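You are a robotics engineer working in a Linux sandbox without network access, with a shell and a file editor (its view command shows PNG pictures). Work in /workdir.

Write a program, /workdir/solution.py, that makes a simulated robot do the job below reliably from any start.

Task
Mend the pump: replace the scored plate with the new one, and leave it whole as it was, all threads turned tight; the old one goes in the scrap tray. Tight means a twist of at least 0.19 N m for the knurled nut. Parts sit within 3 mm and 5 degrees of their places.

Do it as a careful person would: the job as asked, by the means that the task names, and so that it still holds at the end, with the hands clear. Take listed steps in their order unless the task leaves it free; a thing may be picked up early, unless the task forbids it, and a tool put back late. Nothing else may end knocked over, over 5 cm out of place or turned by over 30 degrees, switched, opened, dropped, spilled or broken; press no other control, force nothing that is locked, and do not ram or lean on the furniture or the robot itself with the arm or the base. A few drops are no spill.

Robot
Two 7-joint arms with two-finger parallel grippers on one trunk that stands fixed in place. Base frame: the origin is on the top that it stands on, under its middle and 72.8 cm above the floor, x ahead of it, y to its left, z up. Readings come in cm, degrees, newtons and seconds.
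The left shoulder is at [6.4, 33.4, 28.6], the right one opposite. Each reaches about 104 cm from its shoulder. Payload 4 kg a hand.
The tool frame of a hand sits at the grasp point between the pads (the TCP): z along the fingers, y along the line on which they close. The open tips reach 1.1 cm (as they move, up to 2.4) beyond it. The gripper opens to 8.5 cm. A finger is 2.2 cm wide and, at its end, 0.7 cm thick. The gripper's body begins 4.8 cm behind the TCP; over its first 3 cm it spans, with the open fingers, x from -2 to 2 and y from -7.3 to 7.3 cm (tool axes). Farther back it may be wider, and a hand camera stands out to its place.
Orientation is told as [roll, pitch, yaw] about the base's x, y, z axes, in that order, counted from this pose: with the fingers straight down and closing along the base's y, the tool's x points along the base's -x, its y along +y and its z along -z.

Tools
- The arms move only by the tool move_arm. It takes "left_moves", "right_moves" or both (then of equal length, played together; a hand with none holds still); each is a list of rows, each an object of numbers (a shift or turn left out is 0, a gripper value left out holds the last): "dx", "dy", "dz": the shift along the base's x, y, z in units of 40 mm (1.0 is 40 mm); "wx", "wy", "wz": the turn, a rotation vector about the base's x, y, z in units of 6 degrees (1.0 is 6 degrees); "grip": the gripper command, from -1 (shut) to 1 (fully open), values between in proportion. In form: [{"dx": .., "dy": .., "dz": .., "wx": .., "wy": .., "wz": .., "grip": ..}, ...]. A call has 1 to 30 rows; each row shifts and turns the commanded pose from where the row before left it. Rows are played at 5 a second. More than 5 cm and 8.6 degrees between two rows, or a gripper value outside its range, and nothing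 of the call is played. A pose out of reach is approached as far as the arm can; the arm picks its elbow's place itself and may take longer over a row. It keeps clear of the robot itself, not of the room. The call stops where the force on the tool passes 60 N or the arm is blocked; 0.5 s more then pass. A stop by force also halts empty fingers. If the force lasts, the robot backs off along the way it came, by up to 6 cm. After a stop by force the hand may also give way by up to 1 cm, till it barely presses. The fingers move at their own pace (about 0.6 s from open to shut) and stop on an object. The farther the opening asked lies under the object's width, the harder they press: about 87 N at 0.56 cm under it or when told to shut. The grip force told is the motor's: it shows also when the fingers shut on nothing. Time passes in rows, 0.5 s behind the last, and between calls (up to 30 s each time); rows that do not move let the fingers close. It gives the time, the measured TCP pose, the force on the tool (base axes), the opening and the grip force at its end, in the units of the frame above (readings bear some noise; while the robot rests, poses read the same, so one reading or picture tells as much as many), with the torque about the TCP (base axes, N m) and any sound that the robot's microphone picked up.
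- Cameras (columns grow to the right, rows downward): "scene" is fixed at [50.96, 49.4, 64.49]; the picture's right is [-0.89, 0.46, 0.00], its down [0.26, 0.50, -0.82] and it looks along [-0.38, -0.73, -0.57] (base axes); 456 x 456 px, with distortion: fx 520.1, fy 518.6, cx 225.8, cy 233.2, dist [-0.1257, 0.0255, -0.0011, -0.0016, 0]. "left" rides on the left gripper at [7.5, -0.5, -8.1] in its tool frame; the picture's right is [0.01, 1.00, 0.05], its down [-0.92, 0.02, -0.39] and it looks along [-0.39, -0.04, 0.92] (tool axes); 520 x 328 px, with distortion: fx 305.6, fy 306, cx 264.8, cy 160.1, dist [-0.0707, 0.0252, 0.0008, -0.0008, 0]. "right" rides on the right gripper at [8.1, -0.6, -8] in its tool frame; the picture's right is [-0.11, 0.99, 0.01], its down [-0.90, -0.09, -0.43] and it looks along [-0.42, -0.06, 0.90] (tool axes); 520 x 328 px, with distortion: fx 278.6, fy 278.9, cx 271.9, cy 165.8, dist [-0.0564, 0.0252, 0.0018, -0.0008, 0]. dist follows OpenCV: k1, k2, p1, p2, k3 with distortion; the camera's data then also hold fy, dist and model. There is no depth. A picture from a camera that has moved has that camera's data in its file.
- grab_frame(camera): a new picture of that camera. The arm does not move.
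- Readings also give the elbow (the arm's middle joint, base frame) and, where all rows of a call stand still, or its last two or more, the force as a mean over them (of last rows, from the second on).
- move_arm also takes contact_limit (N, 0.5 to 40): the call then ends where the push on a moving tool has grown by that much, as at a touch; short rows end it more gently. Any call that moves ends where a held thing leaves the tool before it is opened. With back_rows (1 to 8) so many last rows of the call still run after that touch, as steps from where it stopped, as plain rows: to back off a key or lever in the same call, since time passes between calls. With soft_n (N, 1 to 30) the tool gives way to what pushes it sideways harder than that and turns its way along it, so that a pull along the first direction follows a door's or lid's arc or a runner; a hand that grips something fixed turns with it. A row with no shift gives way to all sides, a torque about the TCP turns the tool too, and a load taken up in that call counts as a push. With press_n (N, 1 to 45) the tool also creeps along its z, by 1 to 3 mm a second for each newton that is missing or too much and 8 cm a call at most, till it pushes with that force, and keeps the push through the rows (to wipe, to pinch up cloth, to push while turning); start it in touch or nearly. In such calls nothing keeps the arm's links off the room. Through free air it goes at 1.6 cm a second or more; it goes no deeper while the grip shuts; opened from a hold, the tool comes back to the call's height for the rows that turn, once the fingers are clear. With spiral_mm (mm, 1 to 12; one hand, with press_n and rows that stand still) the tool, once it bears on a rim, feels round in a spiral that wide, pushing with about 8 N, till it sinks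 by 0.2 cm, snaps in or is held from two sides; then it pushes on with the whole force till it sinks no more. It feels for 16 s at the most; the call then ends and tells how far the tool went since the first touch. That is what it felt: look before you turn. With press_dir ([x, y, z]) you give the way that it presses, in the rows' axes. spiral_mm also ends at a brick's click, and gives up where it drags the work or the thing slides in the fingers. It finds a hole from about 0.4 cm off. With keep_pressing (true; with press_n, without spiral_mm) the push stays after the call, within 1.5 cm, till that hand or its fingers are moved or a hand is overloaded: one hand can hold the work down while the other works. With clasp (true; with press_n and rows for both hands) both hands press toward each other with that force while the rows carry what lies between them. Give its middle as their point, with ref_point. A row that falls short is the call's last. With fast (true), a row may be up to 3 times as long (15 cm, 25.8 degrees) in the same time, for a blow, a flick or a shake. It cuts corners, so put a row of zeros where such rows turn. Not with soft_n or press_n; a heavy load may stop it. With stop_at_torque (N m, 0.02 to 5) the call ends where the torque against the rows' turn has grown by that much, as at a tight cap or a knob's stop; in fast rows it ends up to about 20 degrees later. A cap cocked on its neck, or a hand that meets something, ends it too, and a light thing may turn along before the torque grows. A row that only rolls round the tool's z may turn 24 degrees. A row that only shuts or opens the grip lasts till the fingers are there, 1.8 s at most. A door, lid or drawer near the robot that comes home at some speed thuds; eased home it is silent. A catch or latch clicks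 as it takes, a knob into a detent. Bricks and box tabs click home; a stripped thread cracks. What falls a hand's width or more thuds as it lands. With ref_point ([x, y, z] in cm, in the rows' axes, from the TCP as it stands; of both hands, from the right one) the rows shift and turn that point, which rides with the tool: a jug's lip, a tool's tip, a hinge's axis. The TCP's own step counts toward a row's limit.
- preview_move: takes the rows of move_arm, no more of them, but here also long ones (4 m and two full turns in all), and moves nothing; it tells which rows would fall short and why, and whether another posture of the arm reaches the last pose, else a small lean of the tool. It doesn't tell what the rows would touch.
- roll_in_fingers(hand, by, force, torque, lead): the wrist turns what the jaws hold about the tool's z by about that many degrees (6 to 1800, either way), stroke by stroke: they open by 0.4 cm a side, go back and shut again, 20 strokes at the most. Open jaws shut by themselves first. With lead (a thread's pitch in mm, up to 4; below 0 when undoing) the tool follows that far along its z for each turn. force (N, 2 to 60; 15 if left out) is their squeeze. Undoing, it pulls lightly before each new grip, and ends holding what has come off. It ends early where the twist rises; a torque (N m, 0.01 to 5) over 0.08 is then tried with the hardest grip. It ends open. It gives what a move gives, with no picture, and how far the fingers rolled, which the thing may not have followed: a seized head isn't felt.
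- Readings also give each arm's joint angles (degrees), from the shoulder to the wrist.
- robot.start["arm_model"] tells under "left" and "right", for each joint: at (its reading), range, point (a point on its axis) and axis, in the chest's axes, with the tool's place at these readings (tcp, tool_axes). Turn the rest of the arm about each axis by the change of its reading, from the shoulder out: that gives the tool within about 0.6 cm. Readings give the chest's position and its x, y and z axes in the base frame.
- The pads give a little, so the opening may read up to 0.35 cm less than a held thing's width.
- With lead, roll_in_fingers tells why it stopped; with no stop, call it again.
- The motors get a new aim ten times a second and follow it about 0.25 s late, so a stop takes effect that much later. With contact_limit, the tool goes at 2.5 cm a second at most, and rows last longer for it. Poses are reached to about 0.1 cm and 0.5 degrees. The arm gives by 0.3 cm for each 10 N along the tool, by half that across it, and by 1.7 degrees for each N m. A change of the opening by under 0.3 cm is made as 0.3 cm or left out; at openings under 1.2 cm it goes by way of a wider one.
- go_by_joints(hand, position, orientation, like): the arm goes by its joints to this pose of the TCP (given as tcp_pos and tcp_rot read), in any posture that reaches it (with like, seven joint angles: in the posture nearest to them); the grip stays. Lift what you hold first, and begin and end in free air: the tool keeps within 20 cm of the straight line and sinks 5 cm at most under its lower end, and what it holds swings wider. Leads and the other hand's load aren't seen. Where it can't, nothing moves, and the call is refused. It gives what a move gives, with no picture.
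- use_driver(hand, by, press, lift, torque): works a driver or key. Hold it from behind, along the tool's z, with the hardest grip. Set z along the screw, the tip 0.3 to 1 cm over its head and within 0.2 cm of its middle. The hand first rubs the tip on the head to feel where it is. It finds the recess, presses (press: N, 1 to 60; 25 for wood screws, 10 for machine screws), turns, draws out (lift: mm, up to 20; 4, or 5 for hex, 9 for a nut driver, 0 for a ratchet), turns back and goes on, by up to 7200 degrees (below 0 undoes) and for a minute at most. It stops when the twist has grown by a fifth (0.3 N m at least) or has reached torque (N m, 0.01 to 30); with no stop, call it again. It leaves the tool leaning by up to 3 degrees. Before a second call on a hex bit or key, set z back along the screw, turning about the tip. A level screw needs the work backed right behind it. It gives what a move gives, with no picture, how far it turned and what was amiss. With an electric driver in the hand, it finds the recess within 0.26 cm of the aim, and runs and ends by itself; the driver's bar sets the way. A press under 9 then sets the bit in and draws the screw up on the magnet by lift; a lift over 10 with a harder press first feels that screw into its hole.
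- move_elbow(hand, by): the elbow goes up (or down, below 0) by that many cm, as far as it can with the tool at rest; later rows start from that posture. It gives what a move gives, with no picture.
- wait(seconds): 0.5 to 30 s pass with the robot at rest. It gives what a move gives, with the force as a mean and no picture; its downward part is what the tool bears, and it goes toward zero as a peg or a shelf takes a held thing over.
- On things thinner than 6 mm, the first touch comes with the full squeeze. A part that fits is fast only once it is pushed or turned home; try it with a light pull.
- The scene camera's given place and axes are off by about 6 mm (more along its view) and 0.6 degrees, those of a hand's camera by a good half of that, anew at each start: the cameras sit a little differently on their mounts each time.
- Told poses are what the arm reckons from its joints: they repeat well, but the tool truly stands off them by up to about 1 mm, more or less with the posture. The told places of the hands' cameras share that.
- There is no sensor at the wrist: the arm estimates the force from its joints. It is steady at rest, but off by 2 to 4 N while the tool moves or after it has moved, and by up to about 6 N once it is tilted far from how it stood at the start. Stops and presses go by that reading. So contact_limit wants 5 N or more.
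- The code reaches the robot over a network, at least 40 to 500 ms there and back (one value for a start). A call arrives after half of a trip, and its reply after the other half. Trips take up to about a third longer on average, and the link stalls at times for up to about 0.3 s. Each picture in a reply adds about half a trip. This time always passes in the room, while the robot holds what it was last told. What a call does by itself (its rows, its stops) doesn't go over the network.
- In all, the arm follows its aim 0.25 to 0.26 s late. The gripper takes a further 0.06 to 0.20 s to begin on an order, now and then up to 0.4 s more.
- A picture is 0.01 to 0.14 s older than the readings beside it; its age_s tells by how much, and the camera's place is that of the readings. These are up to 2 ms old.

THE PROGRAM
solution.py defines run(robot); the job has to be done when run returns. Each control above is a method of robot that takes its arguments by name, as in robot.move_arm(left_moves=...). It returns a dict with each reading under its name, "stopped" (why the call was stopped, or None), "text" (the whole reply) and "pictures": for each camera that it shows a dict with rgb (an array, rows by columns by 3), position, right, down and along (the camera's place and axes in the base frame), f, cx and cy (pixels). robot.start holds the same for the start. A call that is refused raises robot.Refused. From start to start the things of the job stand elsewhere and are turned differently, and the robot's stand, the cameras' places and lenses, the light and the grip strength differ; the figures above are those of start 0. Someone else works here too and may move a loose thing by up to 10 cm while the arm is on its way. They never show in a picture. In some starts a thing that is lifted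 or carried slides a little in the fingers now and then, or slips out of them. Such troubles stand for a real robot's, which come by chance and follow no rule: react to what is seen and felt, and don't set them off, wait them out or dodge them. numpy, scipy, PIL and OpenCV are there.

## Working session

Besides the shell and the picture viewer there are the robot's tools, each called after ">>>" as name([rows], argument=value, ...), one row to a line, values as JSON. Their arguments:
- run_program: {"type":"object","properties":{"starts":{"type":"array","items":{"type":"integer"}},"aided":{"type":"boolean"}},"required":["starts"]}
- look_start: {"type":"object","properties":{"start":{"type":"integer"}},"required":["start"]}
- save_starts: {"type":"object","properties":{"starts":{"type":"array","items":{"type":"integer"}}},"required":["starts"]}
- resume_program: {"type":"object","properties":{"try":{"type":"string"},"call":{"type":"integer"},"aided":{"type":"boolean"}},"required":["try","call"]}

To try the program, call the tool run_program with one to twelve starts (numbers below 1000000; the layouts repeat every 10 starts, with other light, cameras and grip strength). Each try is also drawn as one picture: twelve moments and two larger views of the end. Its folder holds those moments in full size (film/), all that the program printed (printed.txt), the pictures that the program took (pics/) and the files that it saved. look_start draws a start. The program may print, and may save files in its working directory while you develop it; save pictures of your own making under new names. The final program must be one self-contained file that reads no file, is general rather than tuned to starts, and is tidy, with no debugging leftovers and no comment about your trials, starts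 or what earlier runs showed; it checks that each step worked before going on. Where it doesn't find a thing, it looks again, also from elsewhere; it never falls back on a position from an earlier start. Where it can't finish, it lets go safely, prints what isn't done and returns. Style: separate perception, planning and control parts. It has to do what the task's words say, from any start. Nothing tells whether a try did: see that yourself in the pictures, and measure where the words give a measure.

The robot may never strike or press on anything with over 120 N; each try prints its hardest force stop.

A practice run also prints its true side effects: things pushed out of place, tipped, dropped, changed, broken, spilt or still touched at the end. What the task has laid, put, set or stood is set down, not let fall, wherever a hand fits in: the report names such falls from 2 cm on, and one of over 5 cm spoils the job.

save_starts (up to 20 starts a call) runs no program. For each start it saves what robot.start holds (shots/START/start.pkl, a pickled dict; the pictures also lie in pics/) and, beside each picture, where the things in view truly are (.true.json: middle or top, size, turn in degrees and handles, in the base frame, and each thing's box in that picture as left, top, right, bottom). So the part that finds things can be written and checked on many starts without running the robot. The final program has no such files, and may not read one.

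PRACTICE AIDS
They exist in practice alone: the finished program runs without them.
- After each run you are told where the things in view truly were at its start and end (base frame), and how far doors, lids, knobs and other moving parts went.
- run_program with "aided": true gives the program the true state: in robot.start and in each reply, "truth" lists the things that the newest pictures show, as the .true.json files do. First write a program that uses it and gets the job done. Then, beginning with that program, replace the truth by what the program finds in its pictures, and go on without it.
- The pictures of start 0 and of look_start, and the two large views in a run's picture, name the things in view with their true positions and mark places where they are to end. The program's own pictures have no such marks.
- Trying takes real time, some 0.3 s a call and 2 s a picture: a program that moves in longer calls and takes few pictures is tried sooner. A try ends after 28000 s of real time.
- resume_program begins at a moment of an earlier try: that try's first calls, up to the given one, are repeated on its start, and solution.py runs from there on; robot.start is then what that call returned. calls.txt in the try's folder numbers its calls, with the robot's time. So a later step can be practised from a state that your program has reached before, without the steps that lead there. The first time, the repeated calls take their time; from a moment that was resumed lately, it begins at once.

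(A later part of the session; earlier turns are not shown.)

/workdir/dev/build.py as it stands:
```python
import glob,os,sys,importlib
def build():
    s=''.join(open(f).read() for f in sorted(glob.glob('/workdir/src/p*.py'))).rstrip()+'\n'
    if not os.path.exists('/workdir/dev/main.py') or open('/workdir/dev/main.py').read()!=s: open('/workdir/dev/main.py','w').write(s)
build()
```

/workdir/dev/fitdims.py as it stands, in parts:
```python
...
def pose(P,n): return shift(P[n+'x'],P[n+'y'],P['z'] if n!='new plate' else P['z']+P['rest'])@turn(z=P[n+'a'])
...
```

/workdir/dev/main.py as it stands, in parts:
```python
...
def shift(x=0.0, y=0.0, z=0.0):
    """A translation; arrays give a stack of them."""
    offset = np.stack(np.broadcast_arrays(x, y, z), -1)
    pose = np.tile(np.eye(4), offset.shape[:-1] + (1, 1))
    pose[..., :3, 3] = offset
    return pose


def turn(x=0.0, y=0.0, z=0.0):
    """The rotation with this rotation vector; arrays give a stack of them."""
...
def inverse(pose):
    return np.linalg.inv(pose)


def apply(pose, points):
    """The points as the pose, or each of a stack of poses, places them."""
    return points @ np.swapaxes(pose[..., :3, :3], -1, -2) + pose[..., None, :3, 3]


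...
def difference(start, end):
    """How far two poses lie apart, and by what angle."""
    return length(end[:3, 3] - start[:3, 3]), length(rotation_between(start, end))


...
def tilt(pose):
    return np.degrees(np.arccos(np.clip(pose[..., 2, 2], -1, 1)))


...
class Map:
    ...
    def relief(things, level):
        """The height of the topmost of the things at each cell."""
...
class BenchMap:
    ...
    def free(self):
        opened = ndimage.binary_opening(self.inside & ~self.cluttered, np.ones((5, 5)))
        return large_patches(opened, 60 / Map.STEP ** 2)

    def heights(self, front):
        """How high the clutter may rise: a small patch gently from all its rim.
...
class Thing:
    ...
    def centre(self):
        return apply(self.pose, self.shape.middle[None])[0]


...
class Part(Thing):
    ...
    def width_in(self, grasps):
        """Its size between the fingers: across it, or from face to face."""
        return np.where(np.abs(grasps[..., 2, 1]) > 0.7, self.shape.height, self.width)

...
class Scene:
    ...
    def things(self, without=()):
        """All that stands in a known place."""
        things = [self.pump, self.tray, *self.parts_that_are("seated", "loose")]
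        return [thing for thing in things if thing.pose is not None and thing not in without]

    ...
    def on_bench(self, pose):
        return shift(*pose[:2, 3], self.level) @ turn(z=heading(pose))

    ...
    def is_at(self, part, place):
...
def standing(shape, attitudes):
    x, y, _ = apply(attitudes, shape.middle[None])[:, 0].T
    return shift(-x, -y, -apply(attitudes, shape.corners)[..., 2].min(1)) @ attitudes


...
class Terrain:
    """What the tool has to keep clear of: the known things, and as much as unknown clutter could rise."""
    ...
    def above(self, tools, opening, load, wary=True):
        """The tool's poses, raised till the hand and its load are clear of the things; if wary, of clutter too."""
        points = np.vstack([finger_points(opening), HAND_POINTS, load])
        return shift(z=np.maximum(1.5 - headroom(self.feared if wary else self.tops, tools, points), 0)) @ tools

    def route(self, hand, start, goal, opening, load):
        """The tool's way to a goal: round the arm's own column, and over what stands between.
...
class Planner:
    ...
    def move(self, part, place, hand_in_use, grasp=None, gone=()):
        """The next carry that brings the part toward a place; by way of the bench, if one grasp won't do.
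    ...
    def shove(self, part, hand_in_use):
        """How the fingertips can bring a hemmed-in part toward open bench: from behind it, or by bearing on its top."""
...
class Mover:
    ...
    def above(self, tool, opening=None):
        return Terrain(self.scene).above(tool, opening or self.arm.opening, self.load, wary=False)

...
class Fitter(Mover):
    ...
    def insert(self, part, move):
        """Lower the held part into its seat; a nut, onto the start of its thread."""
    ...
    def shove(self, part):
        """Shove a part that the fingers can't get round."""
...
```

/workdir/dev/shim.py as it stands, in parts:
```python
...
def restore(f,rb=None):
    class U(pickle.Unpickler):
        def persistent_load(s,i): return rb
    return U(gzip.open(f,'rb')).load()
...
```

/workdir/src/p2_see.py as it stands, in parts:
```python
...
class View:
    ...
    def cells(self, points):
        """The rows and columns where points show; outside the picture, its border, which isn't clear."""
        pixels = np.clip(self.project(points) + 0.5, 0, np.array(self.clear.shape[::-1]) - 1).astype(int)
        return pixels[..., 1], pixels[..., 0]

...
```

```bash
cd /workdir && cat src/p3_scene.py
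```

```text
def calibrate(sightings, shape, pose, leeway):
    """Find how a camera truly sits, from the poses that a shape seems to have in its views.

    The shape stands upright near the pose, at the pose's height. The leeway is how far its size
    may be off. Gives the camera's correction, the shape's true pose and its relative size.
    """
    marks = [view.edges_of(shape, seen)[:, 0] for view, seen in sightings]
    pixels = [view.project(apply(seen, points)) for (view, seen), points in zip(sightings, marks)]

    def unpack(values):
        values = values * [0.3, 0.3, 0.4, 0.5, 0.5, 0.5, 1, 1, 3, leeway]
        return nudged(np.eye(4), values), shift(*values[6:8]) @ pose @ turn(z=values[8]), 1 + values[9]

    def misfit(values):
        correction, true_pose, size = unpack(values)
        gaps = [view.project(apply(true_pose, size * points), view.told_pose @ correction) - seen
                for (view, _), points, seen in zip(sightings, marks, pixels)]
        return np.concatenate([values, *[8 * gap.ravel() / np.sqrt(len(gap)) for gap in gaps]])

    return unpack(least_squares(misfit, np.zeros(10)).x)


class Map:
    """The cells of all maps of the bench."""
    STEP = 0.4
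    PLACES = lattice(np.arange(-50, 100, STEP), np.arange(-115, 115, STEP))
    SIZE = PLACES.shape[:2]

    @staticmethod
    def cells(points):
        return tuple(np.clip((points[..., k] - Map.PLACES[0, 0, k]) / Map.STEP + 0.5, 0, Map.SIZE[k] - 1).astype(int)
                     for k in (0, 1))

    @staticmethod
    def paint(layer, corners, value):
        cv2.fillConvexPoly(layer, cv2.convexHull(np.stack(Map.cells(corners)[::-1], -1).astype(np.int32)), value)

    @staticmethod
    def distance_to(mask):
        return distance_to(mask) * Map.STEP

    @staticmethod
    def relief(things, level):
        """The height of the topmost of the things at each cell."""
        layer = np.full(Map.SIZE, level, np.float32)
        bodies = [apply(thing.pose, prism.corners) for thing in things for prism in thing.shape.solids]
        for corners in sorted(bodies, key=lambda body: body[:, 2].max()):
            Map.paint(layer, corners, float(corners[:, 2].max()))
        return layer


def headroom(layer, poses, points):
    """The least height of the points over the layer of a map, at each of the poses."""
    placed = apply(poses, points)
    return (placed[..., 2] - layer[Map.cells(placed)]).min(-1)


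class BenchMap:
    """Where the bench ends, and where something unknown stands on it."""

    def __init__(self):
        self.inside = np.ones(Map.SIZE, bool)
        self.looks, self.plain = np.zeros(Map.SIZE), np.zeros(Map.SIZE)

    @property
    def cluttered(self):
        return self.plain <= 0.4 * self.looks + 0.3

    @property
    def free(self):
        opened = ndimage.binary_opening(self.inside & ~self.cluttered, np.ones((5, 5)))
        return large_patches(opened, 60 / Map.STEP ** 2)

    def heights(self, front):
        """How high the clutter may rise: a small patch gently from all its rim.

        A broad one is taken for the leaflet's stand, which leans back from the front and has sheer sides.
        """
        plain = large_patches(ndimage.binary_opening(~self.cluttered, np.ones((5, 5))), 60 / Map.STEP ** 2)
        depth = Map.distance_to(plain)
        broad = ~plain & (Map.distance_to(Map.distance_to(plain | ~self.inside) > 7.5) < 13)
        labels, count = ndimage.label(large_patches(broad, 60 / Map.STEP ** 2), np.ones((3, 3)))
        for patch in labels == np.arange(1, count + 1)[:, None, None]:
            places = Map.PLACES[patch]
            across = np.linalg.eigh(np.cov(places.T))[1][:, 0]
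            forward = bearing(across * (across @ (front - places.mean(0))))
            for step, way in itertools.product(range(1, 17), direction(forward + np.array([-15, 15]))):
                depth[patch] = np.maximum(depth[patch], (step + 1) * patch[Map.cells(places + step * way)])
        return (~plain * np.minimum(1.5 + 1.8 * depth, 30)).astype(np.float32)

    def add(self, view, level, things):
        """Take in a view; near and steep looks count most, and what the known things hide not at all."""
        places = at_height(Map.PLACES, level)
        cells, distance = view.cells(places), length(places - view.eye)
        steep = distance < 2 * (view.eye[2] - level)
        weight = view.sight_past(things)[cells] * steep * (60 / np.maximum(distance, 30)) ** 2
        self.looks += weight
        self.plain += weight * view.plain[cells]
        view.forget()

    def declare(self, things, margin, plain):
        mask = Map.distance_to(Map.relief(things, -np.inf) > -np.inf) <= margin
        self.looks[mask], self.plain[mask] = 8, 8 * plain

    def stations(self, near):
        """Places to look at for a search of the bench, the nearest first."""
        places = near[:2] + disc_of_points(90, 20)
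        return places[Map.distance_to(self.free)[Map.cells(places)] < 7]

    def find_borders(self, views, level, anchors):
        """Find the rectangle of long straight edges round the anchors, which are on the bench."""
        places = Map.PLACES[::3, ::3]
        points = at_height(places, level)
        tones = np.array([np.log(cv2.GaussianBlur(view.image, (0, 0), 2.5)[view.cells(points)] + 0.1) for view in views])
        unseen = ndimage.binary_dilation([~view.sees(points) for view in views], np.ones((1, 3, 3)))
        slopes = np.array([np.ma.median(np.ma.array(slope, mask=np.repeat(unseen[..., None], 3, 3)), 0).filled(0)
                           for slope in np.gradient(tones, axis=(1, 2))])
        normals = direction(np.arange(360))
        offsets = (anchors @ normals.T).max(0) + 4
        lengths = []
        for normal, offset in zip(normals, offsets):
            across, along = (length(np.tensordot(way, slopes, 1)) for way in (normal, normal[::-1] * [1, -1]))
            beyond = (places @ normal - offset) / (3 * Map.STEP)
            votes = beyond[(across > 0.009) & (across > 3 * along) & (beyond > 0)]
            lengths.append(3 * Map.STEP * np.bincount(votes.astype(int), minlength=1))
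        first = np.reshape([found.max() for found in lengths], (4, 90)).sum(0).argmax()
        for side in range(first, 360, 90):
            borders = 3 * Map.STEP * np.flatnonzero(lengths[side] > max(30, 0.7 * lengths[side].max()))
            self.inside &= Map.PLACES @ normals[side] < offsets[side] + (borders[0] if len(borders) else 5)


@dataclass(eq=False)
class Thing:
    name: str
    shape: Shape = None
    pose: np.ndarray = None

    @property
    def centre(self):
        return apply(self.pose, self.shape.middle[None])[0]


ROBOT = Thing("robot", Shape(TRUNK), np.eye(4))


@dataclass(eq=False)
class Part(Thing):
    design: Design = None
    scale: float = 1.0
    state: str = "seated"  # or "loose", "held", "lost"
    spin: float = 0.0  # how it was turned in its seat

    @property
    def is_round(self):
        return bool(self.design.tipped)

    @property
    def is_nut(self):
        return self.design.prisms is NUT

    @property
    def width(self):
        return self.design.width * self.scale

    @property
    def wriggle(self):
        """By how many degrees it is wriggled for each cm that it is moved to and fro."""
        return 50 if self.is_round else 6

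    @property
    def seat(self):
        return frame(self.design.seat[:3, :3], self.design.seat[:3, 3] * self.scale) @ turn(z=self.spin)

    def width_in(self, grasps):
        """Its size between the fingers: across it, or from face to face."""
        return np.where(np.abs(grasps[..., 2, 1]) > 0.7, self.shape.height, self.width)

    def twins(self, pose):
        """The poses in which it looks the same as in this one, which comes first."""
        return pose @ turn(z=np.arange(0, 360, self.design.period))

    def twin_near(self, pose, other):
        return min(self.twins(pose), key=lambda twin: difference(twin, other)[1])


# How far a pose may be off in a fit: along x, y and z, and about them.
FLAT = (0.5, 0.5, 0.02, 0, 0, 5)
FREE = (0.7, 0.7, 0.7, 10, 10, 10)
# The support from which a match is worth a closer look, is believed, is believed of a small stray part,
# and needs no rival tried.
HINTED, SEEN, CLEAR, SURE = 0.2, 0.33, 0.42, 0.48


class Scene:
    """What is known of the things on the bench."""

    def __init__(self):
        self.level, self.scale = 0.0, 1.0
        self.bench = BenchMap()
        self.pump, self.tray = Thing("pump"), Thing("scrap tray")
        self.parts = {name: Part(name, design=design) for name, design in DESIGNS.items()}
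        self.parts["new plate"].state = "lost"
        self.assemblies = {}
        self.resize(1.0)

    def resize(self, factor):
        self.scale *= factor
        self.assemblies.clear()
        self.pump.shape = Shape([prism.scaled(self.scale) for prism in PUMP_BASE])
        for part in self.parts.values():
            part.scale, part.shape = self.scale, Shape([prism.scaled(self.scale) for prism in part.design.prisms])

    def parts_that_are(self, *states):
        return [part for part in self.parts.values() if part.state in states]

    def things(self, without=()):
        """All that stands in a known place."""
        things = [self.pump, self.tray, *self.parts_that_are("seated", "loose")]
        return [thing for thing in things if thing.pose is not None and thing not in without]

    def around(self, pose, without):
        """The things that may hide something at this pose."""
        near = [thing for thing in self.things() if length(thing.centre - pose[:3, 3]) < thing.shape.radius + 9]
        return [thing for thing in near + self.parts_that_are("held") if thing not in without]

    @property
    def over_pump(self):
        """The parts that may hide the pump, but don't sit in it."""
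        return [part for part in self.parts_that_are("loose", "held") if length((part.centre - self.pump.centre)[:2]) < 7
                or part.state == "held"]

    @property
    def assembly(self):
        """The pump with what sits in it, as one shape."""
        seated = tuple(self.parts_that_are("seated"))
        if seated not in self.assemblies:
            prisms = [prism.placed(part.seat) for part in seated for prism in part.shape.prisms]
            self.assemblies[seated] = Shape(self.pump.shape.prisms + prisms)
        return self.assemblies[seated]

    def map_bench(self, views, things):
        """Map the bench anew, with these things known to stand on it."""
        things, self.bench = [ROBOT, *things], BenchMap()
        anchors = np.vstack([*COLUMNS.values(), *[thing.centre[:2] for thing in things]])
        self.bench.find_borders([view for view in views if view.eye[2] > 45], self.level, anchors)
        for view in views:
            self.bench.add(view, self.level, things)
        self.declare(things, 1.0, True)

    def declare(self, things, margin, plain):
        self.bench.declare(things, margin, plain)
        self.clutter = self.bench.heights(np.zeros(2) if self.pump.pose is None else self.pump.centre[:2])

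    def note_obstacle(self, part, pose):
        """Something unknown kept the part from coming down at this pose."""
        self.declare([replace(part, pose=pose)], 0, False)

    def note_spin(self, part):
        """Keep how a round part is turned in its seat, so that it goes back the same."""
        if part.is_round and part.state == "seated":
            part.spin = heading(inverse(self.pump.pose @ part.design.seat) @ part.pose)
            self.assemblies.clear()

    def drop(self, part, pose):
        """Take a part to have fallen straight down from this pose."""
        seat = self.seat_of(part)
        level = Map.relief(self.things([part]), self.level)[Map.cells(pose[:3, 3])]
        if length((pose - seat)[:2, 3]) < 0.3:
            level = seat[2, 3] + THREAD_LENGTH * part.is_nut
        part.pose, part.state = shift(z=level - pose[2, 3]) @ pose, "lost"

    def on_bench(self, pose):
        return shift(*pose[:2, 3], self.level) @ turn(z=heading(pose))

    def stand_pump(self, pose):
        """Take the pump to stand here, with its parts in their seats."""
        self.pump.pose = pose
        for part in self.parts_that_are("seated"):
            part.pose = pose @ part.seat

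    def forget_pump(self):
        for thing in [self.pump, *self.parts_that_are("seated")]:
            thing.pose = None

    def move_pump(self, pose):
        motion = pose @ inverse(self.pump.pose)
        for thing in [self.pump, *self.parts_that_are("seated")]:
            thing.pose = motion @ thing.pose

    def seat_of(self, part):
        """Where the part belongs. The idler's teeth have to follow the drive gear's."""
        seat, drive = self.pump.pose @ part.seat, self.parts["drive gear"]
        if part.name == "idler gear" and drive.state == "seated":
            drive_seat = self.seat_of(drive)
            return seat @ turn(z=heading(inverse(drive.twin_near(drive.pose, drive_seat)) @ drive_seat))
        return seat

    def rise_of(self, part):
        return part.pose[2, 3] - self.seat_of(part)[2, 3]

    def is_in_seat(self, part):
        """Whether the part is home; a nut may still be high on its stud."""
        offset = part.pose[:2, 3] - self.seat_of(part)[:2, 3]
        allowed = THREAD_LENGTH + 0.25 if part.is_nut else 0.25
        return length(offset) < 0.3 and abs(self.rise_of(part)) < allowed and tilt(part.pose) < 5

    def is_at(self, part, place):
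        if place == "seat" or part.state != "loose":
            return place == "seat" and part.state == "seated"
        if place == "bench":
            apart = length(apply(self.pump.pose, self.pump.shape.hull) - apply(part.pose, part.shape.hull)[:, None])
            return tilt(part.pose) < 8 and part.pose[2, 3] < self.level + 0.5 and apart.min() > 1
        corners = apply(inverse(self.tray.pose) @ part.pose, part.shape.corners)
        return np.all(np.abs(corners) < self.tray.shape.corners.max(0))

    def sightings(self, shape, views, level, yaws):
        """Poses where several distant views seem to show a shape, the likeliest first."""
        places = at_height(Map.PLACES[::3, ::3], level)
        seen = np.array([view.sees(places + UP) for view in views])
        votes = (seen & np.array([view.colours[shape.colour][view.cells(places + UP)] >= 1 for view in views])).sum(0)
        places = places[distance_to((votes >= 2) & (votes > 0.3 * seen.sum(0))) < 3.5]
        matches = []
        for view in views:
            matches += [fit(shape, pose, [view], (1, 1, 0.05, 3, 3, 5), reach=7)
                        for pose in search(shape, view, places, turn(z=yaws), 3 * Map.STEP, 2)]
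            view.forget()

        def backing(match):
            return sum(other.support ** 3 for other in matches if difference(match.pose, other.pose)[0] < 4)

        poses = []
        for match in sorted(matches, key=lambda match: -backing(match) * match.support):
            if match.support > HINTED and all(difference(match.pose, pose)[0] > 6 for pose in poses):
                poses.append(match.pose)
        return poses

    def match_pump(self, view, radius, yaws, spread):
        """The best match of the whole pump near its known pose."""
        places = at_height(self.pump.pose[:2, 3] + disc_of_points(radius, 0.7), self.level)
        starts = search(self.assembly, view, places, turn(z=heading(self.pump.pose) + np.array(yaws)), 0.7, 2)
        return best_of(improved(Match(start, 0), self.assembly, view, spread, self.over_pump) for start in starts)

    def pump_sightings(self, views):
        """The pump's pose as each of the views shows it. While it is whole, they also tell which way round it is."""
        found = [(view, self.match_pump(view, 3, (-4, 0, 4), FREE)) for view in views]
        found = [(view, match.pose) for view, match in found if match.support > SURE]
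        ways = (0, 180) if self.parts["coupling"].state == "seated" else (0,)
        matches = max(([fit(self.assembly, pose @ turn(z=way), [view], FREE) for view, pose in found] for way in ways),
                      key=lambda group: sum(match.support for match in group))
        return [(view, match.pose) for (view, _), match in zip(found, matches)]

    def spot_pump(self, view):
        """Update the pump's pose. The parts have play, so the last word is the base's own edges'."""
        match = fit(self.assembly, self.on_bench(self.pump.pose), [view], FLAT, self.over_pump)
        if match.support < SURE:
            match = improved(match, self.assembly, view, (0.8, 0.8, 0.02, 0, 0, 8), self.over_pump)
        if match.support < SURE:
            match = best_of([match, self.match_pump(view, 11, np.arange(-60, 61, 6), FLAT)])
        if match.support < SEEN:
            return False
        self.move_pump(match.pose)
        around = self.around(match.pose, [self.pump])
        self.move_pump(fit(self.pump.shape, match.pose, [view], (0.05, 0.05, 0.01, 0, 0, 0.3), around, 3).pose)
        return True

    def shows_pump(self, view):
        """Whether what little may show of the pump past a held plate is where it is expected."""
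        match = fit(self.assembly, self.pump.pose, [view], FLAT, self.over_pump)
        return match.support > HINTED and np.all(np.array(difference(match.pose, self.pump.pose)) < (0.15, 1))

    def pump_stands_flat(self, view):
        match = fit(self.assembly, self.pump.pose, [view], FREE, self.over_pump)
        return match.support > SEEN and np.all(np.array(difference(match.pose, self.pump.pose)) < (0.3, 1.5))

    def match_in_seat(self, part, view):
        """The best match of the part upright on its studs or its pin, at about its known height."""
        seat = self.seat_of(part)
        around = self.around(seat, [part])
        spins = [0] if part.is_nut or not part.is_round else np.arange(0, part.design.period, 9)
        rises = [0, -0.15, 0.15] if part.is_nut else [0]
        starts = [shift(*seat[:2, 3], part.pose[2, 3] + rise) @ turn(z=heading(part.twin_near(seat, part.pose)) + spin)
                  for spin in spins for rise in rises]
        spread = (0.02, 0.02, 0.3, 0, 0, 0) if part.is_nut else (0.1, 0.1, 0.03, 0, 0, 5)
        return best_of(fit(part.shape, start, [view], spread, around, 4) for start in starts)

    def match_loose(self, part, start, view):
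        """The match of the part from this pose on, if it can lie there; flat on the bench if that fits."""
        around = self.around(start, [part])
        match = improved(fit(part.shape, start, [view], FREE, around), part.shape, view, FREE, around)
        if tilt(match.pose) < 12 and abs(match.pose[2, 3] - self.level) < 1.2:
            ray = match.pose[:3, 3] - view.eye
            foot = shift(*ray * (self.level - match.pose[2, 3]) / ray[2]) @ match.pose
            flat = fit(part.shape, self.on_bench(foot), [view], FLAT, around)
            match = flat if flat.support > 0.9 * match.support else match
        there = replace(part, pose=match.pose)
        corners = apply(there.pose, part.shape.corners)
        under = Map.relief(around, self.level)[Map.cells(np.vstack([corners, there.centre]))].max()
        taken = any(length(other.centre - there.centre) < 1.8 and other.shape.colour == part.shape.colour
                    for other in around)
        return match if self.level - 1 < corners[:, 2].min() < under + 6 and not taken else best_of([])

    def candidates(self, part, view, radius):
        """Matches of the part in a view, however it lies, within the radius of its known place."""
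        ground = Map.relief(self.things([part, *self.parts_that_are("loose")]), self.level)
        matches = []
        for attitudes, step in likely_attitudes(part):
            if best_of(matches).support < 0.56:
                places = part.centre[:2] + disc_of_points(radius, step)
                starts = search(part.shape, view, at_height(places, ground[Map.cells(places)]),
                                standing(part.shape, attitudes), step, 6, ground)
                matches += [self.match_loose(part, start, view) for start in starts]
        return matches

    def spot(self, part, view, radius=14):
        """Update the part's pose and state from a close view. Tells whether it was seen."""
        in_pump = length(part.pose[:2, 3] - self.seat_of(part)[:2, 3]) < 1
        match = self.match_in_seat(part, view) if in_pump else self.match_loose(part, part.pose, view)
        stays = part.state == "seated" and match.support > HINTED
        if not stays and match.support < SURE:
            rival = best_of(self.candidates(part, view, radius))
            match = rival if rival.support > match.support + 0.03 else match
        seated = self.is_in_seat(replace(part, pose=match.pose))
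        if not stays and match.support < (CLEAR if part.is_round and not seated else SEEN):
            return False
        part.pose, part.state = part.twin_near(match.pose, part.pose), "seated" if seated else "loose"
        return True

    def spot_neighbours(self, part, view):
        """Update the poses of the loose parts that a fallen one may have struck."""
        for other in self.parts_that_are("loose"):
            near = other is not part and length(other.centre - part.centre) < 16
            if near and view.sees(apply(other.pose, other.shape.hull), [part]).mean() > 0.7:
                self.spot(other, view, 6)

    def spot_held(self, part, view, tool):
        """Update the pose of a part in the fingers, where it may have slid or swung. Tells whether it was seen."""
        pads = tool @ shift(z=fingertip(part.width_in(inverse(part.pose) @ tool)) - part.design.pinch)
        spin = 0 if part.is_nut else 5 if part.is_round else 1
        match = fit(part.shape, part.pose, [view], (0.1, 0.1, 0.03, 0.2, 0.3, spin), pivot=pads)
        slides = [(0, 0, 0)] if match.support > SURE else itertools.product((0, -0.4, 0.4), (0, 0.4), (0, -8, 8))
        slid = best_of(fit(part.shape, pads @ shift(x, 0, z) @ turn(y=swing) @ inverse(pads) @ part.pose, [view],
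                           (0.5, 0.1, 0.5, 2, 8, spin), reach=8, pivot=pads) for x, z, swing in slides)
        match = slid if slid.support > match.support + 0.04 else match
        if match.support > HINTED:
            part.pose = match.pose
        return match.support > HINTED

    def spot_tray(self, views):
        """Find the tray as the rectangle over which the views show red, both at its foot and at its rim."""
        levels = np.array([at_height(Map.PLACES, self.level + height) for height in (0, TRAY_HEIGHT)])
        seen = np.array([view.sees(levels).all(0) for view in views])
        red = (seen & np.array([ndimage.binary_fill_holes(view.colours["red"])[view.cells(levels)].all(0)
                                for view in views])).sum(0)
        mask = ndimage.binary_opening(ndimage.binary_closing(red > 0.5 * seen.sum(0), np.ones((5, 5))), np.ones((3, 3)))
        found = []
        for outline in cv2.findContours(mask.astype(np.uint8), cv2.RETR_EXTERNAL, cv2.CHAIN_APPROX_SIMPLE)[0]:
            outline = Map.PLACES[outline[:, 0, 1], outline[:, 0, 0]].astype(np.float32)
            centre, sides, yaw = cv2.minAreaRect(outline)
            if 16 < max(sides) < 32 and 8 < min(sides) < 20 and cv2.contourArea(outline) > 0.6 * np.prod(sides):
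                found.append((shift(*centre, self.level) @ turn(z=yaw + 90 * np.argmax(sides)), sorted(sides)[::-1]))
        if found:
            self.tray.pose, sides = min(found, key=lambda item: difference(item[0], self.pump.pose)[0])
            self.tray.shape = tray_shape(*sides)
        return bool(found)


def likely_attitudes(part):
    """The ways in which a part can lie, the likelier first, each with the spacing of the places to try."""
    if part.is_round:
        spins = turn(z=np.arange(0, part.design.period, 15 if part.design.period < 100 else 30))
        tips = [turn(z=yaw) @ turn(y=tip) for yaw in range(0, 360, 15) for tip in part.design.tipped]
        return [(np.vstack([spins, turn(x=180) @ spins, *[tip @ spins[::2] for tip in tips]]), 0.4)]
    leans = [turn(y=pitch) @ turn(x=roll) for pitch in range(-40, 41, 20) for roll in (0, 25, 50, 70, 90)]
    return [(turn(z=np.arange(0, 180, 6)), 0.7), (np.vstack([turn(z=np.arange(0, 360, 10)) @ lean for lean in leans]), 1.0)]


def standing(shape, attitudes):
    x, y, _ = apply(attitudes, shape.middle[None])[:, 0].T
    return shift(-x, -y, -apply(attitudes, shape.corners)[..., 2].min(1)) @ attitudes
```

```bash
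cd /workdir && cat dev/dv.py dev/simplan.py dev/s.sh dev/l.sh
```

```text
import sys; sys.path.insert(0,'/workdir/dev')
import build, main as M, numpy as np, cv2, json, glob, time, os
from main import *
from types import SimpleNamespace as NS
np.set_printoptions(precision=3,suppress=True,linewidth=170)
def pic(f):
    c=json.load(open(f[:-4]+'.json')); c['rgb']=cv2.imread(f)[...,::-1].copy(); return c
def truth(f):
    try: return json.load(open(f[:-4]+'.true.json')) or []
    except FileNotFoundError: return []
def tpose(t,h=None):
    return shift(*t['centre'][:2],t['centre'][2]-(h or t['size'][2])/2)@turn(z=t['yaw'])
def draw(view,items,around=(),sc=2,label=''):
    im=cv2.resize(view.picture['rgb'][...,::-1],None,fx=sc,fy=sc,interpolation=cv2.INTER_CUBIC).copy()
    cs,_=cv2.findContours(view.clear,cv2.RETR_LIST,cv2.CHAIN_APPROX_SIMPLE); cv2.drawContours(im,[(c*sc).astype(np.int32) for c in cs],-1,(255,128,0),1)
    for shape,pose in items:
        e=view.edges_of(shape,pose,[t for t in around if t.shape is not shape])
        if not len(e): continue
        p=view.project(apply(pose,e)); o=view.edge_offsets(p,1.5)
        for (u,v),d in zip(p[:,0],o): cv2.circle(im,(int((u+.5)*sc*16-8),int((v+.5)*sc*16-8)),12,(0,255,0) if abs(d)<0.8 else (0,0,255),-1,cv2.LINE_AA,4)
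    cv2.putText(im,label,(3,16),0,0.6,(0,255,255),1); return im
def crop(im,view,shape,pose,sc=2,size=480):
    p=view.project(apply(pose,shape.corners))*sc; c=(p.min(0)+p.max(0))/2; r=int(min(400,(p.max(0)-p.min(0)).max()/2*1.2+5))
    return cv2.resize(cv2.getRectSubPix(im,(2*r,2*r),tuple(map(float,np.clip(c,0,np.array(im.shape[1::-1])-1)))),(size,size),interpolation=cv2.INTER_AREA)
def mont(ims,cols,out='/workdir/dev/a.png'):
    H=max(i.shape[0] for i in ims); W=max(i.shape[1] for i in ims); rows=-(-len(ims)//cols); A=np.zeros((rows*H,cols*W,3),np.uint8)
    for k,im in enumerate(ims):
        r,c=divmod(k,cols); A[r*H:r*H+im.shape[0],c*W:c*W+im.shape[1]]=im
    cv2.imwrite(out,A)

import pickle
def Rof(rpy): return Rotation.from_euler('xyz',rpy,degrees=True).as_matrix()@np.diag([-1.,1,-1])
def load(run,opening=8.5,start=None):
    """views of an old run; the camera's place in the tool comes from the start's readings"""
    fs=sorted(glob.glob(run+'/pics/*.png')); out=[]
    st=pickle.load(open(f'shots/{start}/start.pkl','rb')) if start is not None else None
    for cam in ('left','right','scene'):
        ps=[(f,pic(f)) for f in fs if cam in f.split('/')[-1]]
        if not ps: continue
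        W=white_of([p for f,p in ps])
        if cam!='scene':
            if st: X=inverse(View(st['pictures'][cam],W).pose)@frame(Rof(st[cam+'_tcp_rot']),st[cam+'_tcp_pos'])
            else: c=View(ps[0][1],W).pose; X=inverse(c)@frame(Rof([0,0,0]),c[:3,3]+[8,0,-8.3])
        for f,p in ps:
            v=View(p,W) if cam=='scene' else View(p,W,tool=View(p,W).pose@X,opening=opening); v.f=f; v.cam=cam; out.append(v)
    return sorted(out,key=lambda v:v.f)

import shim
def view(run,f):
    if isinstance(f,int): f=glob.glob(f'{run}/pics/{f:03d}_*.png')[0]
    elif '/' not in f: f=f'{run}/pics/{f}'
    if os.path.exists(f[:-4]+'.pk'):
        w,c,t,o=pickle.load(open(f[:-4]+'.pk','rb'))
        if w is None:
            cam=f[:-4].split('_')[-1]; w=white_of([View(pic(g),None,c,*pickle.load(open(g[:-4]+'.pk','rb'))[2:]) for g in sorted(glob.glob(f'{run}/pics/*_{cam}.png')) if os.path.exists(g[:-4]+'.pk')][:4])
        v=View(pic(f),w,c,t,o); v.tool=t
    else: v=View(pic(f)); v.white=white_of([v])
    v.f=f; return v
def seen(run):
    out=[]
    with open(run+'/seen.pkl','rb') as f:
        while True:
            try: out.append(pickle.load(f))
            except EOFError: return out
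def T(f,name): return [t for t in truth(f) if t['name']==name and 'centre' in t]

def scene_at(run,n,name=None):
    """the scene as it was after picture n was used"""
    e=[x for x in seen(run) if int(x[0].split('_')[0])<=n and (name is None or x[1]==name or int(x[0].split('_')[0])<n)][-1]
    return scene_of(e)
def scene_of(e):
    sc=Scene(); sc.resize(e[3]); sc.tray.shape=tray_shape(20,12)
    for p in sc.parts.values(): p.state='lost'
    for nm,pose,st in e[4]:
        t=sc.parts.get(nm) or (sc.pump if nm=='pump' else sc.tray); t.pose=pose
        if st: t.state=st
    sc.level=sc.pump.pose[2,3]
    return sc
def show(items,cols=2,sc_=1.5):
    ims=[]
    for run,n in items:
        run='runs/'+run; sc=scene_at(run,n); v=view(run,n); th=sc.things([sc.tray])+sc.parts_that_are('held')
        ims.append(draw(v,[(t.shape,t.pose) for t in th],th,sc=sc_,label=f'{run[5:]} {n}'))
    mont(ims,cols)
import sys; sys.path.insert(0,'/workdir/dev')
from dv import *
def states(run): return sorted(glob.glob(run+'/state_*.pkl'),key=lambda f:int(f.split('_')[-1][:-4]))
def mapimg(sc,ways=(),label=''):
    t=Terrain(sc); im=np.zeros(Map.SIZE+(3,),np.uint8); im[sc.bench.inside]=(90,60,60); im[sc.bench.free]=(170,170,170)
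    c=t.clutter>sc.level; im[c]=np.clip(im[c]*0.6+(t.clutter[c]-sc.level)[:,None]*[0,0,5],0,255)
    k=t.known>sc.level+0.05; im[k]=np.clip([0,90,0]+(t.known[k]-sc.level)[:,None]*[0,18,10],0,255)
    for w,h in ways: cv2.polylines(im,[np.stack(Map.cells(w[:,:3,3])[::-1],-1).astype(np.int32)],False,(255,0,0) if h=='left' else (255,0,255),1)
    im=np.ascontiguousarray(im[10:310,60:520][::-1,::-1]); cv2.putText(im,label,(3,16),0,0.6,(0,255,255),1); return im
def simulate(rep,verbose=True):
    sc,pl=rep.scene,rep.planner; sc.clutter=sc.bench.heights(sc.pump.centre[:2]); pl.reserved={}; pl.refused=[]; t0=time.time()
    st=pl.station(); out=[f"station {st.cost:.0f} {st.hand} d={np.round(difference(st.goal,sc.pump.pose),1) if st.hand else ''}"]
    if st.hand: sc.stand_pump(st.goal)
    hand=st.hand or 'left'; ways=[]; tool=None; img=None; ok=True
    rep.reserve_room(hand)
    for n,place in [(n,'bench') for n in STRIP_ORDER]+[('scored plate','tray')]+[(n,'seat') for n in ['new plate',*STRIP_ORDER[::-1]]]:
        p=sc.parts[n]; o=n.split()[0][:4]+':'
        if place=='seat': pl.reserved.clear()
        for k in range(3):
            m=pl.move(p,place,hand)
            if not np.isfinite(m.cost): o+='INF'; ok=False; break
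            a=Terrain(sc).above(shift(z=3.5)@p.pose@m.grasp,p.width+2,NO_LOAD,False)
            if tool is not None and m.hand==hand and Terrain(sc).route(hand,tool,a,p.width+2,NO_LOAD) is None: o+='NOWAY0'; ok=False
            hand=m.hand; p.state='held'; load=apply(inverse(m.grasp),p.shape.hull); a=Terrain(sc).above(p.pose@m.grasp,p.width,load,False); l0=tilt(a@FINGERS_DOWN); p.pose=a@inverse(m.grasp)
            m2=pl.move(p,place,hand,m.grasp)
            if not np.isfinite(m2.cost): o+='INF2'; ok=False; break
            T_=Terrain(sc); b=T_.above(m2.goal@m.grasp,p.width,load,False); w=T_.route(hand,a,b,p.width,load)
            if w is None: o+='NOWAY'; ok=False
            elif place!='seat' or n=='new plate': ways.append((w,hand))
            l1=tilt(b@FINGERS_DOWN); o+=f"{hand[0]}{m.cost:.0f}"+(f"({l0:.0f},{l1:.0f})" if max(l0,l1)>1 else '')+(f"^{w[:,2,3].max():.0f}" if w is not None and w[:,2,3].max()>17 else '')
            p.pose=m2.goal; p.state='seated' if m2.place=='seat' else 'loose'; tool=Terrain(sc).above(shift(z=3.5)@m2.goal@m.grasp,p.width+2,NO_LOAD,False)
            if m2.place==place: break
            o+='>'
        pl.reserved.pop(p,None); out.append(o)
        if n=='new plate': img=mapimg(sc,ways)
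    if verbose: print(' '.join(out),f'{time.time()-t0:.0f}s')
    return ok,img
if __name__=='__main__':
    ims=[]
    for s in sys.argv[2:]:
        rep=shim.restore(states(f'runs/{sys.argv[1]}_start{s}')[2]); print(s,end=' ')
        ok,im=simulate(rep); cv2.putText(im,s,(3,16),0,0.6,(0,255,255),1); ims.append(im)
    mont(ims,4 if len(ims)>6 else 3)
#!/bin/bash
# summary of a run number
for d in /workdir/runs/$1_start*; do echo -n "${d##*_}: "; grep -h "^STEP\|MISHAP\|^END\|Error\|^Stopped\|mended\|HARNESS" $d/log.txt | awk '/^STEP/{s=$5" "$6" "$7; p=0; last=$2" "s; next} /MISHAP/{if(!p){printf "[%s] ",s; p=1}; $1=""; printf "%s;",substr($0,1,70); next} /^END/{printf " last %s | %s\n",last,$0; next} {printf " %s",substr($0,1,150)}'; done
#!/bin/bash
# log lines from call a to call b:  l.sh run_start a n
f=/workdir/runs/$1/log.txt; n=$(awk -v a=$2 '/^ +#[0-9]+/{k=substr($1,2)+0; if(k>=a){print NR; exit}}' $f); tail -n +$n $f | head -${3:-30} | sed "s/  */ /g; s/{'contact_limit': 9}/CL/; s/{'stop_at_torque': \([0-9.]*\)}/ST\1/; s/\. / /g; s/\.\]/]/g; s/\[ /[/g; s/truetilt/tt/; s/_left.png//; s/_right.png//; s/the force on the tool changed/force/" | cut -c1-${4:-170}
```

```bash
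cd /workdir && cat dev/ed.py && cat > dev/fuzz.py <<'E'
"""offline: drop parts in random attitudes and see whether the planner gets them home"""
import sys; sys.path.insert(0,'/workdir/dev')
from simplan import *
import re
def state_for(run,word):
    for l in open(run+'/log.txt'):
        if l.startswith('STEP') and word in l: return shim.restore(f"{run}/state_{l.split()[1][1:]}.pkl")
def attitude(p,kind,rng):
    y=turn(z=rng.uniform(0,360)); s=turn(z=rng.uniform(0,360))
    if kind=='up': return y
    if kind=='down': return y@turn(x=180)
    if kind=='edge': return y@turn(x=90)
    return y@turn(y=kind)@s
def go(rep,p,place):
    sc,pl=rep.scene,rep.planner; hand=rep.arm.hand; o=''; pl.refused=[]
    for k in range(7):
        if sc.is_at(p,place): return True,o
        t=time.time(); m=pl.move(p,place,hand)
        if not np.isfinite(m.cost):
            m=pl.shove(p,hand)
            if not np.isfinite(m.cost): return False,o+' NOSHOVE'
            o+=f' shove{m.cost:.0f}({difference(m.goal,p.pose)[0]:.0f}cm,{time.time()-t:.0f}s)'; hand=m.hand; p.pose=m.goal
            hull=apply(p.pose,p.shape.hull); p.pose=shift(z=Map.relief(sc.things([p]),sc.level)[Map.cells(p.centre)]-hull[:,2].min())@p.pose; continue
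        hand=m.hand; p.state='held'; load=apply(inverse(m.grasp),p.shape.hull); w_=float(p.width_in(m.grasp))
        a=Terrain(sc).above(p.pose@m.grasp,w_,load,False); l0=tilt(a@FINGERS_DOWN); p.pose=a@inverse(m.grasp)
        m2=pl.move(p,place,hand,m.grasp)
        if not np.isfinite(m2.cost): return False,o+' INF2'
        T_=Terrain(sc); b=T_.above(m2.goal@m.grasp,w_,load,False); w=T_.route(hand,a,b,w_,load)
        o+=f" {hand[0]}{m.cost:.0f}{'F' if w_!=p.width else ''}({l0:.0f},{tilt(b@FINGERS_DOWN):.0f};t{tilt(m2.goal):.0f},{time.time()-t:.0f}s)"
        if w is None: return False,o+' NOWAY'
        p.pose=m2.goal; p.state='seated' if m2.place=='seat' else 'loose'
        if m2.place=='bench' and tilt(p.pose)<60: p.pose=sc.on_bench(p.pose)
    return False,o+' LOOP'
if __name__=='__main__':
    rng=np.random.default_rng(int(sys.argv[1])); 
    cases=[(n,k) for n in ('first nut','coupling','drive gear','idler gear') for k in ('down',*DESIGNS[n].tipped,'up')]+[(n,k) for n in ('gear case','cover') for k in ('edge','up')]
    for n,k in cases:
        if n=='drive gear' and k=='down' and rng.random()<0.7: continue
        s=rng.choice([200,201,202,204,205,208]); run=f'runs/020_start{s}'; rep=state_for(run,'fit '+n); sc=rep.scene; p=sc.parts[n]; rep.planner.reserved={}
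        sc.clutter=sc.bench.heights(sc.pump.centre[:2])
        ground=Map.relief([*sc.things([p]),ROBOT],sc.level); src=p.centre
        while True:
            xy=src[:2]+rng.random()*(sc.pump.centre-src)[:2]+rng.normal(0,5,2); A=standing(p.shape,attitude(p,k,rng)[None])[0]
            p.pose=shift(*xy,ground[Map.cells(xy)])@A; h=apply(p.pose,p.shape.hull); g=ground[Map.cells(h)]
            if (h[:,2]-g).min()>-0.01 and np.ptp(g)<0.1 and sc.bench.free[Map.cells(h)].all(): break
        p.state='loose'; d=Terrain(sc,[p]).room[Map.cells(h)].min()
        ok,o=go(rep,p,'seat'); print(s,n,k,xy.round(0),f'z{h[:,2].min()-sc.level:.1f} room{d:.1f}','' if ok else 'FAIL',o,flush=True)
E
(python dev/fuzz.py 1 > /tmp/f1.txt 2>&1 & sleep 3; python dev/fuzz.py 2 > /tmp/f2.txt 2>&1; wait); cat /tmp/f1.txt /tmp/f2.txt
```

```text
import glob
def sub(old,new,count=1):
    hits=[f for f in sorted(glob.glob('/workdir/src/p*.py')) if old in open(f).read()]
    n=sum(open(f).read().count(old) for f in hits)
    assert n==count or (count==0 and n), (n,old[:90])
    for f in hits:
        s=open(f).read(); open(f,'w').write(s.replace(old,new))
def fun(name,new,cls=None):
    """replace a whole def (with its decorators kept) by new text; empty text deletes it"""
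    import ast
    for f in sorted(glob.glob('/workdir/src/p*.py')):
        s=open(f).read(); t=ast.parse(s)
        for top in t.body:
            nodes=[top] if cls is None else top.body if isinstance(top,ast.ClassDef) and top.name==cls else []
            for n in nodes:
                if isinstance(n,(ast.FunctionDef,ast.ClassDef)) and n.name==name:
                    L=s.split('\n'); a,b=n.lineno-1,n.end_lineno
                    if not new:
                        a-=len(n.decorator_list)
                        while L[a-1]=='': a-=1
                    L[a:b]=new.strip('\n').split('\n') if new else []; open(f,'w').write('\n'.join(L)); return
    raise KeyError(name)
202 first nut down [ 34. -33.] z0.0 room1.7 FAIL  shove-3(3cm,0s) NOSHOVE
204 first nut 90 [30.  0.] z-0.0 room1.8   l85(38,53;t0,0s) l8(0,0;t0,0s)
201 first nut 50 [18. -7.] z0.0 room6.1   l17(50,0;t0,0s) l0(0,0;t0,0s)
204 first nut up [31. -8.] z-0.0 room2.4   l0(0,0;t0,0s)
208 coupling down [ 21. -20.] z7.5 room0.0 FAIL  shove-49(6cm,2s) shove-49(3cm,1s) NOSHOVE
202 coupling 90 [ 28. -21.] z0.0 room2.2   l164(17,55;t28,1s) l5(0,0;t0,0s)
201 coupling up [ 28. -10.] z0.0 room1.7   l5(0,0;t0,0s)
202 drive gear 90 [ 28. -17.] z0.0 room1.1   l116(33,46;t14,1s) l0(0,0;t0,0s)
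200 drive gear 105 [17. -9.] z0.0 room2.0   l156(23,54;t28,1s) l0(0,0;t0,0s)
202 drive gear up [ 25. -17.] z0.0 room1.2   l0(0,0;t0,0s)
200 idler gear down [ 11. -18.] z0.0 room1.6 FAIL  shove-6(3cm,0s) shove17(3cm,0s) NOSHOVE
202 idler gear 90 [ 31. -13.] z0.0 room1.6   l194(15,47;t28,1s) l6(0,0;t0,0s)
202 idler gear 118 [ 41. -30.] z0.0 room0.4   r272(28,62;t28,1s) l25(0,0;t0,0s)
201 idler gear up [12.  2.] z0.0 room2.4   l16(0,0;t0,0s)
202 gear case edge [ 29. -10.] z0.0 room1.7   l249F(0,40;t50,1s) l10(5,5;t0,0s)
200 gear case up [24. -2.] z0.0 room1.3   l2(0,0;t0,0s)
200 cover edge [ 27. -44.] z0.0 room1.6   r238F(10,41;t50,0s) r33(25,25;t0,0s)
200 cover up [ 22. -41.] z0.0 room2.9   r59(25,25;t0,0s)
208 first nut down [ 12. -27.] z0.0 room0.4 FAIL  NOSHOVE
201 first nut 90 [19. -6.] z0.0 room4.8   l87(30,46;t14,0s) l0(0,0;t0,0s)
201 first nut 50 [15. -8.] z0.0 room7.8   l37(22,30;t0,0s) l0(0,0;t0,0s)
200 first nut up [ 10. -19.] z0.0 room3.2   l0(0,0;t0,0s)
200 coupling down [ 35. -14.] z0.0 room1.6   l292(52,38;t90,1s) l144(8,54;t28,1s) l3(0,0;t0,0s)
205 coupling 90 [11. -2.] z-0.0 room1.7   l335F(0,0;t90,0s) r133(30,46;t14,0s) r20(15,15;t0,0s)
200 coupling up [ 33. -24.] z0.0 room2.4   l0(0,0;t0,0s)
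200 drive gear 90 [ 23. -10.] z0.0 room2.0   l104(27,54;t14,0s) l0(0,0;t0,0s)
205 drive gear 105 [12.  5.] z0.0 room2.0 FAIL  r237(0,15;t90,0s) r159(21,47;t28,1s) NOWAY
200 drive gear up [  8. -15.] z0.0 room0.9   l4(0,0;t0,0s)
204 idler gear down [  5. -13.] z-0.0 room0.9 FAIL  shove-3(3cm,0s) shove58(10cm,0s) NOSHOVE
202 idler gear 90 [ 30. -25.] z0.0 room1.3   l129(22,54;t14,1s) l0(0,0;t0,0s)
200 idler gear 118 [ 9. -5.] z0.0 room0.4   shove-34(10cm,0s) l236(13,15;t90,1s) l115(22,54;t14,0s) l5(0,0;t0,0s)
205 idler gear up [19. -7.] z-0.0 room0.4   r25(15,15;t0,0s)
202 gear case edge [30. -8.] z0.0 room1.2   l271F(0,40;t50,1s) l32(5,5;t0,0s)
202 gear case up [35.  5.] z0.0 room2.2   l91(10,10;t0,0s)
205 cover edge [16.  3.] z0.0 room0.4   l209F(0,40;t50,0s) l23(10,10;t0,0s)
202 cover up [  3. -18.] z0.0 room1.3   l67(5,5;t0,0s)
```

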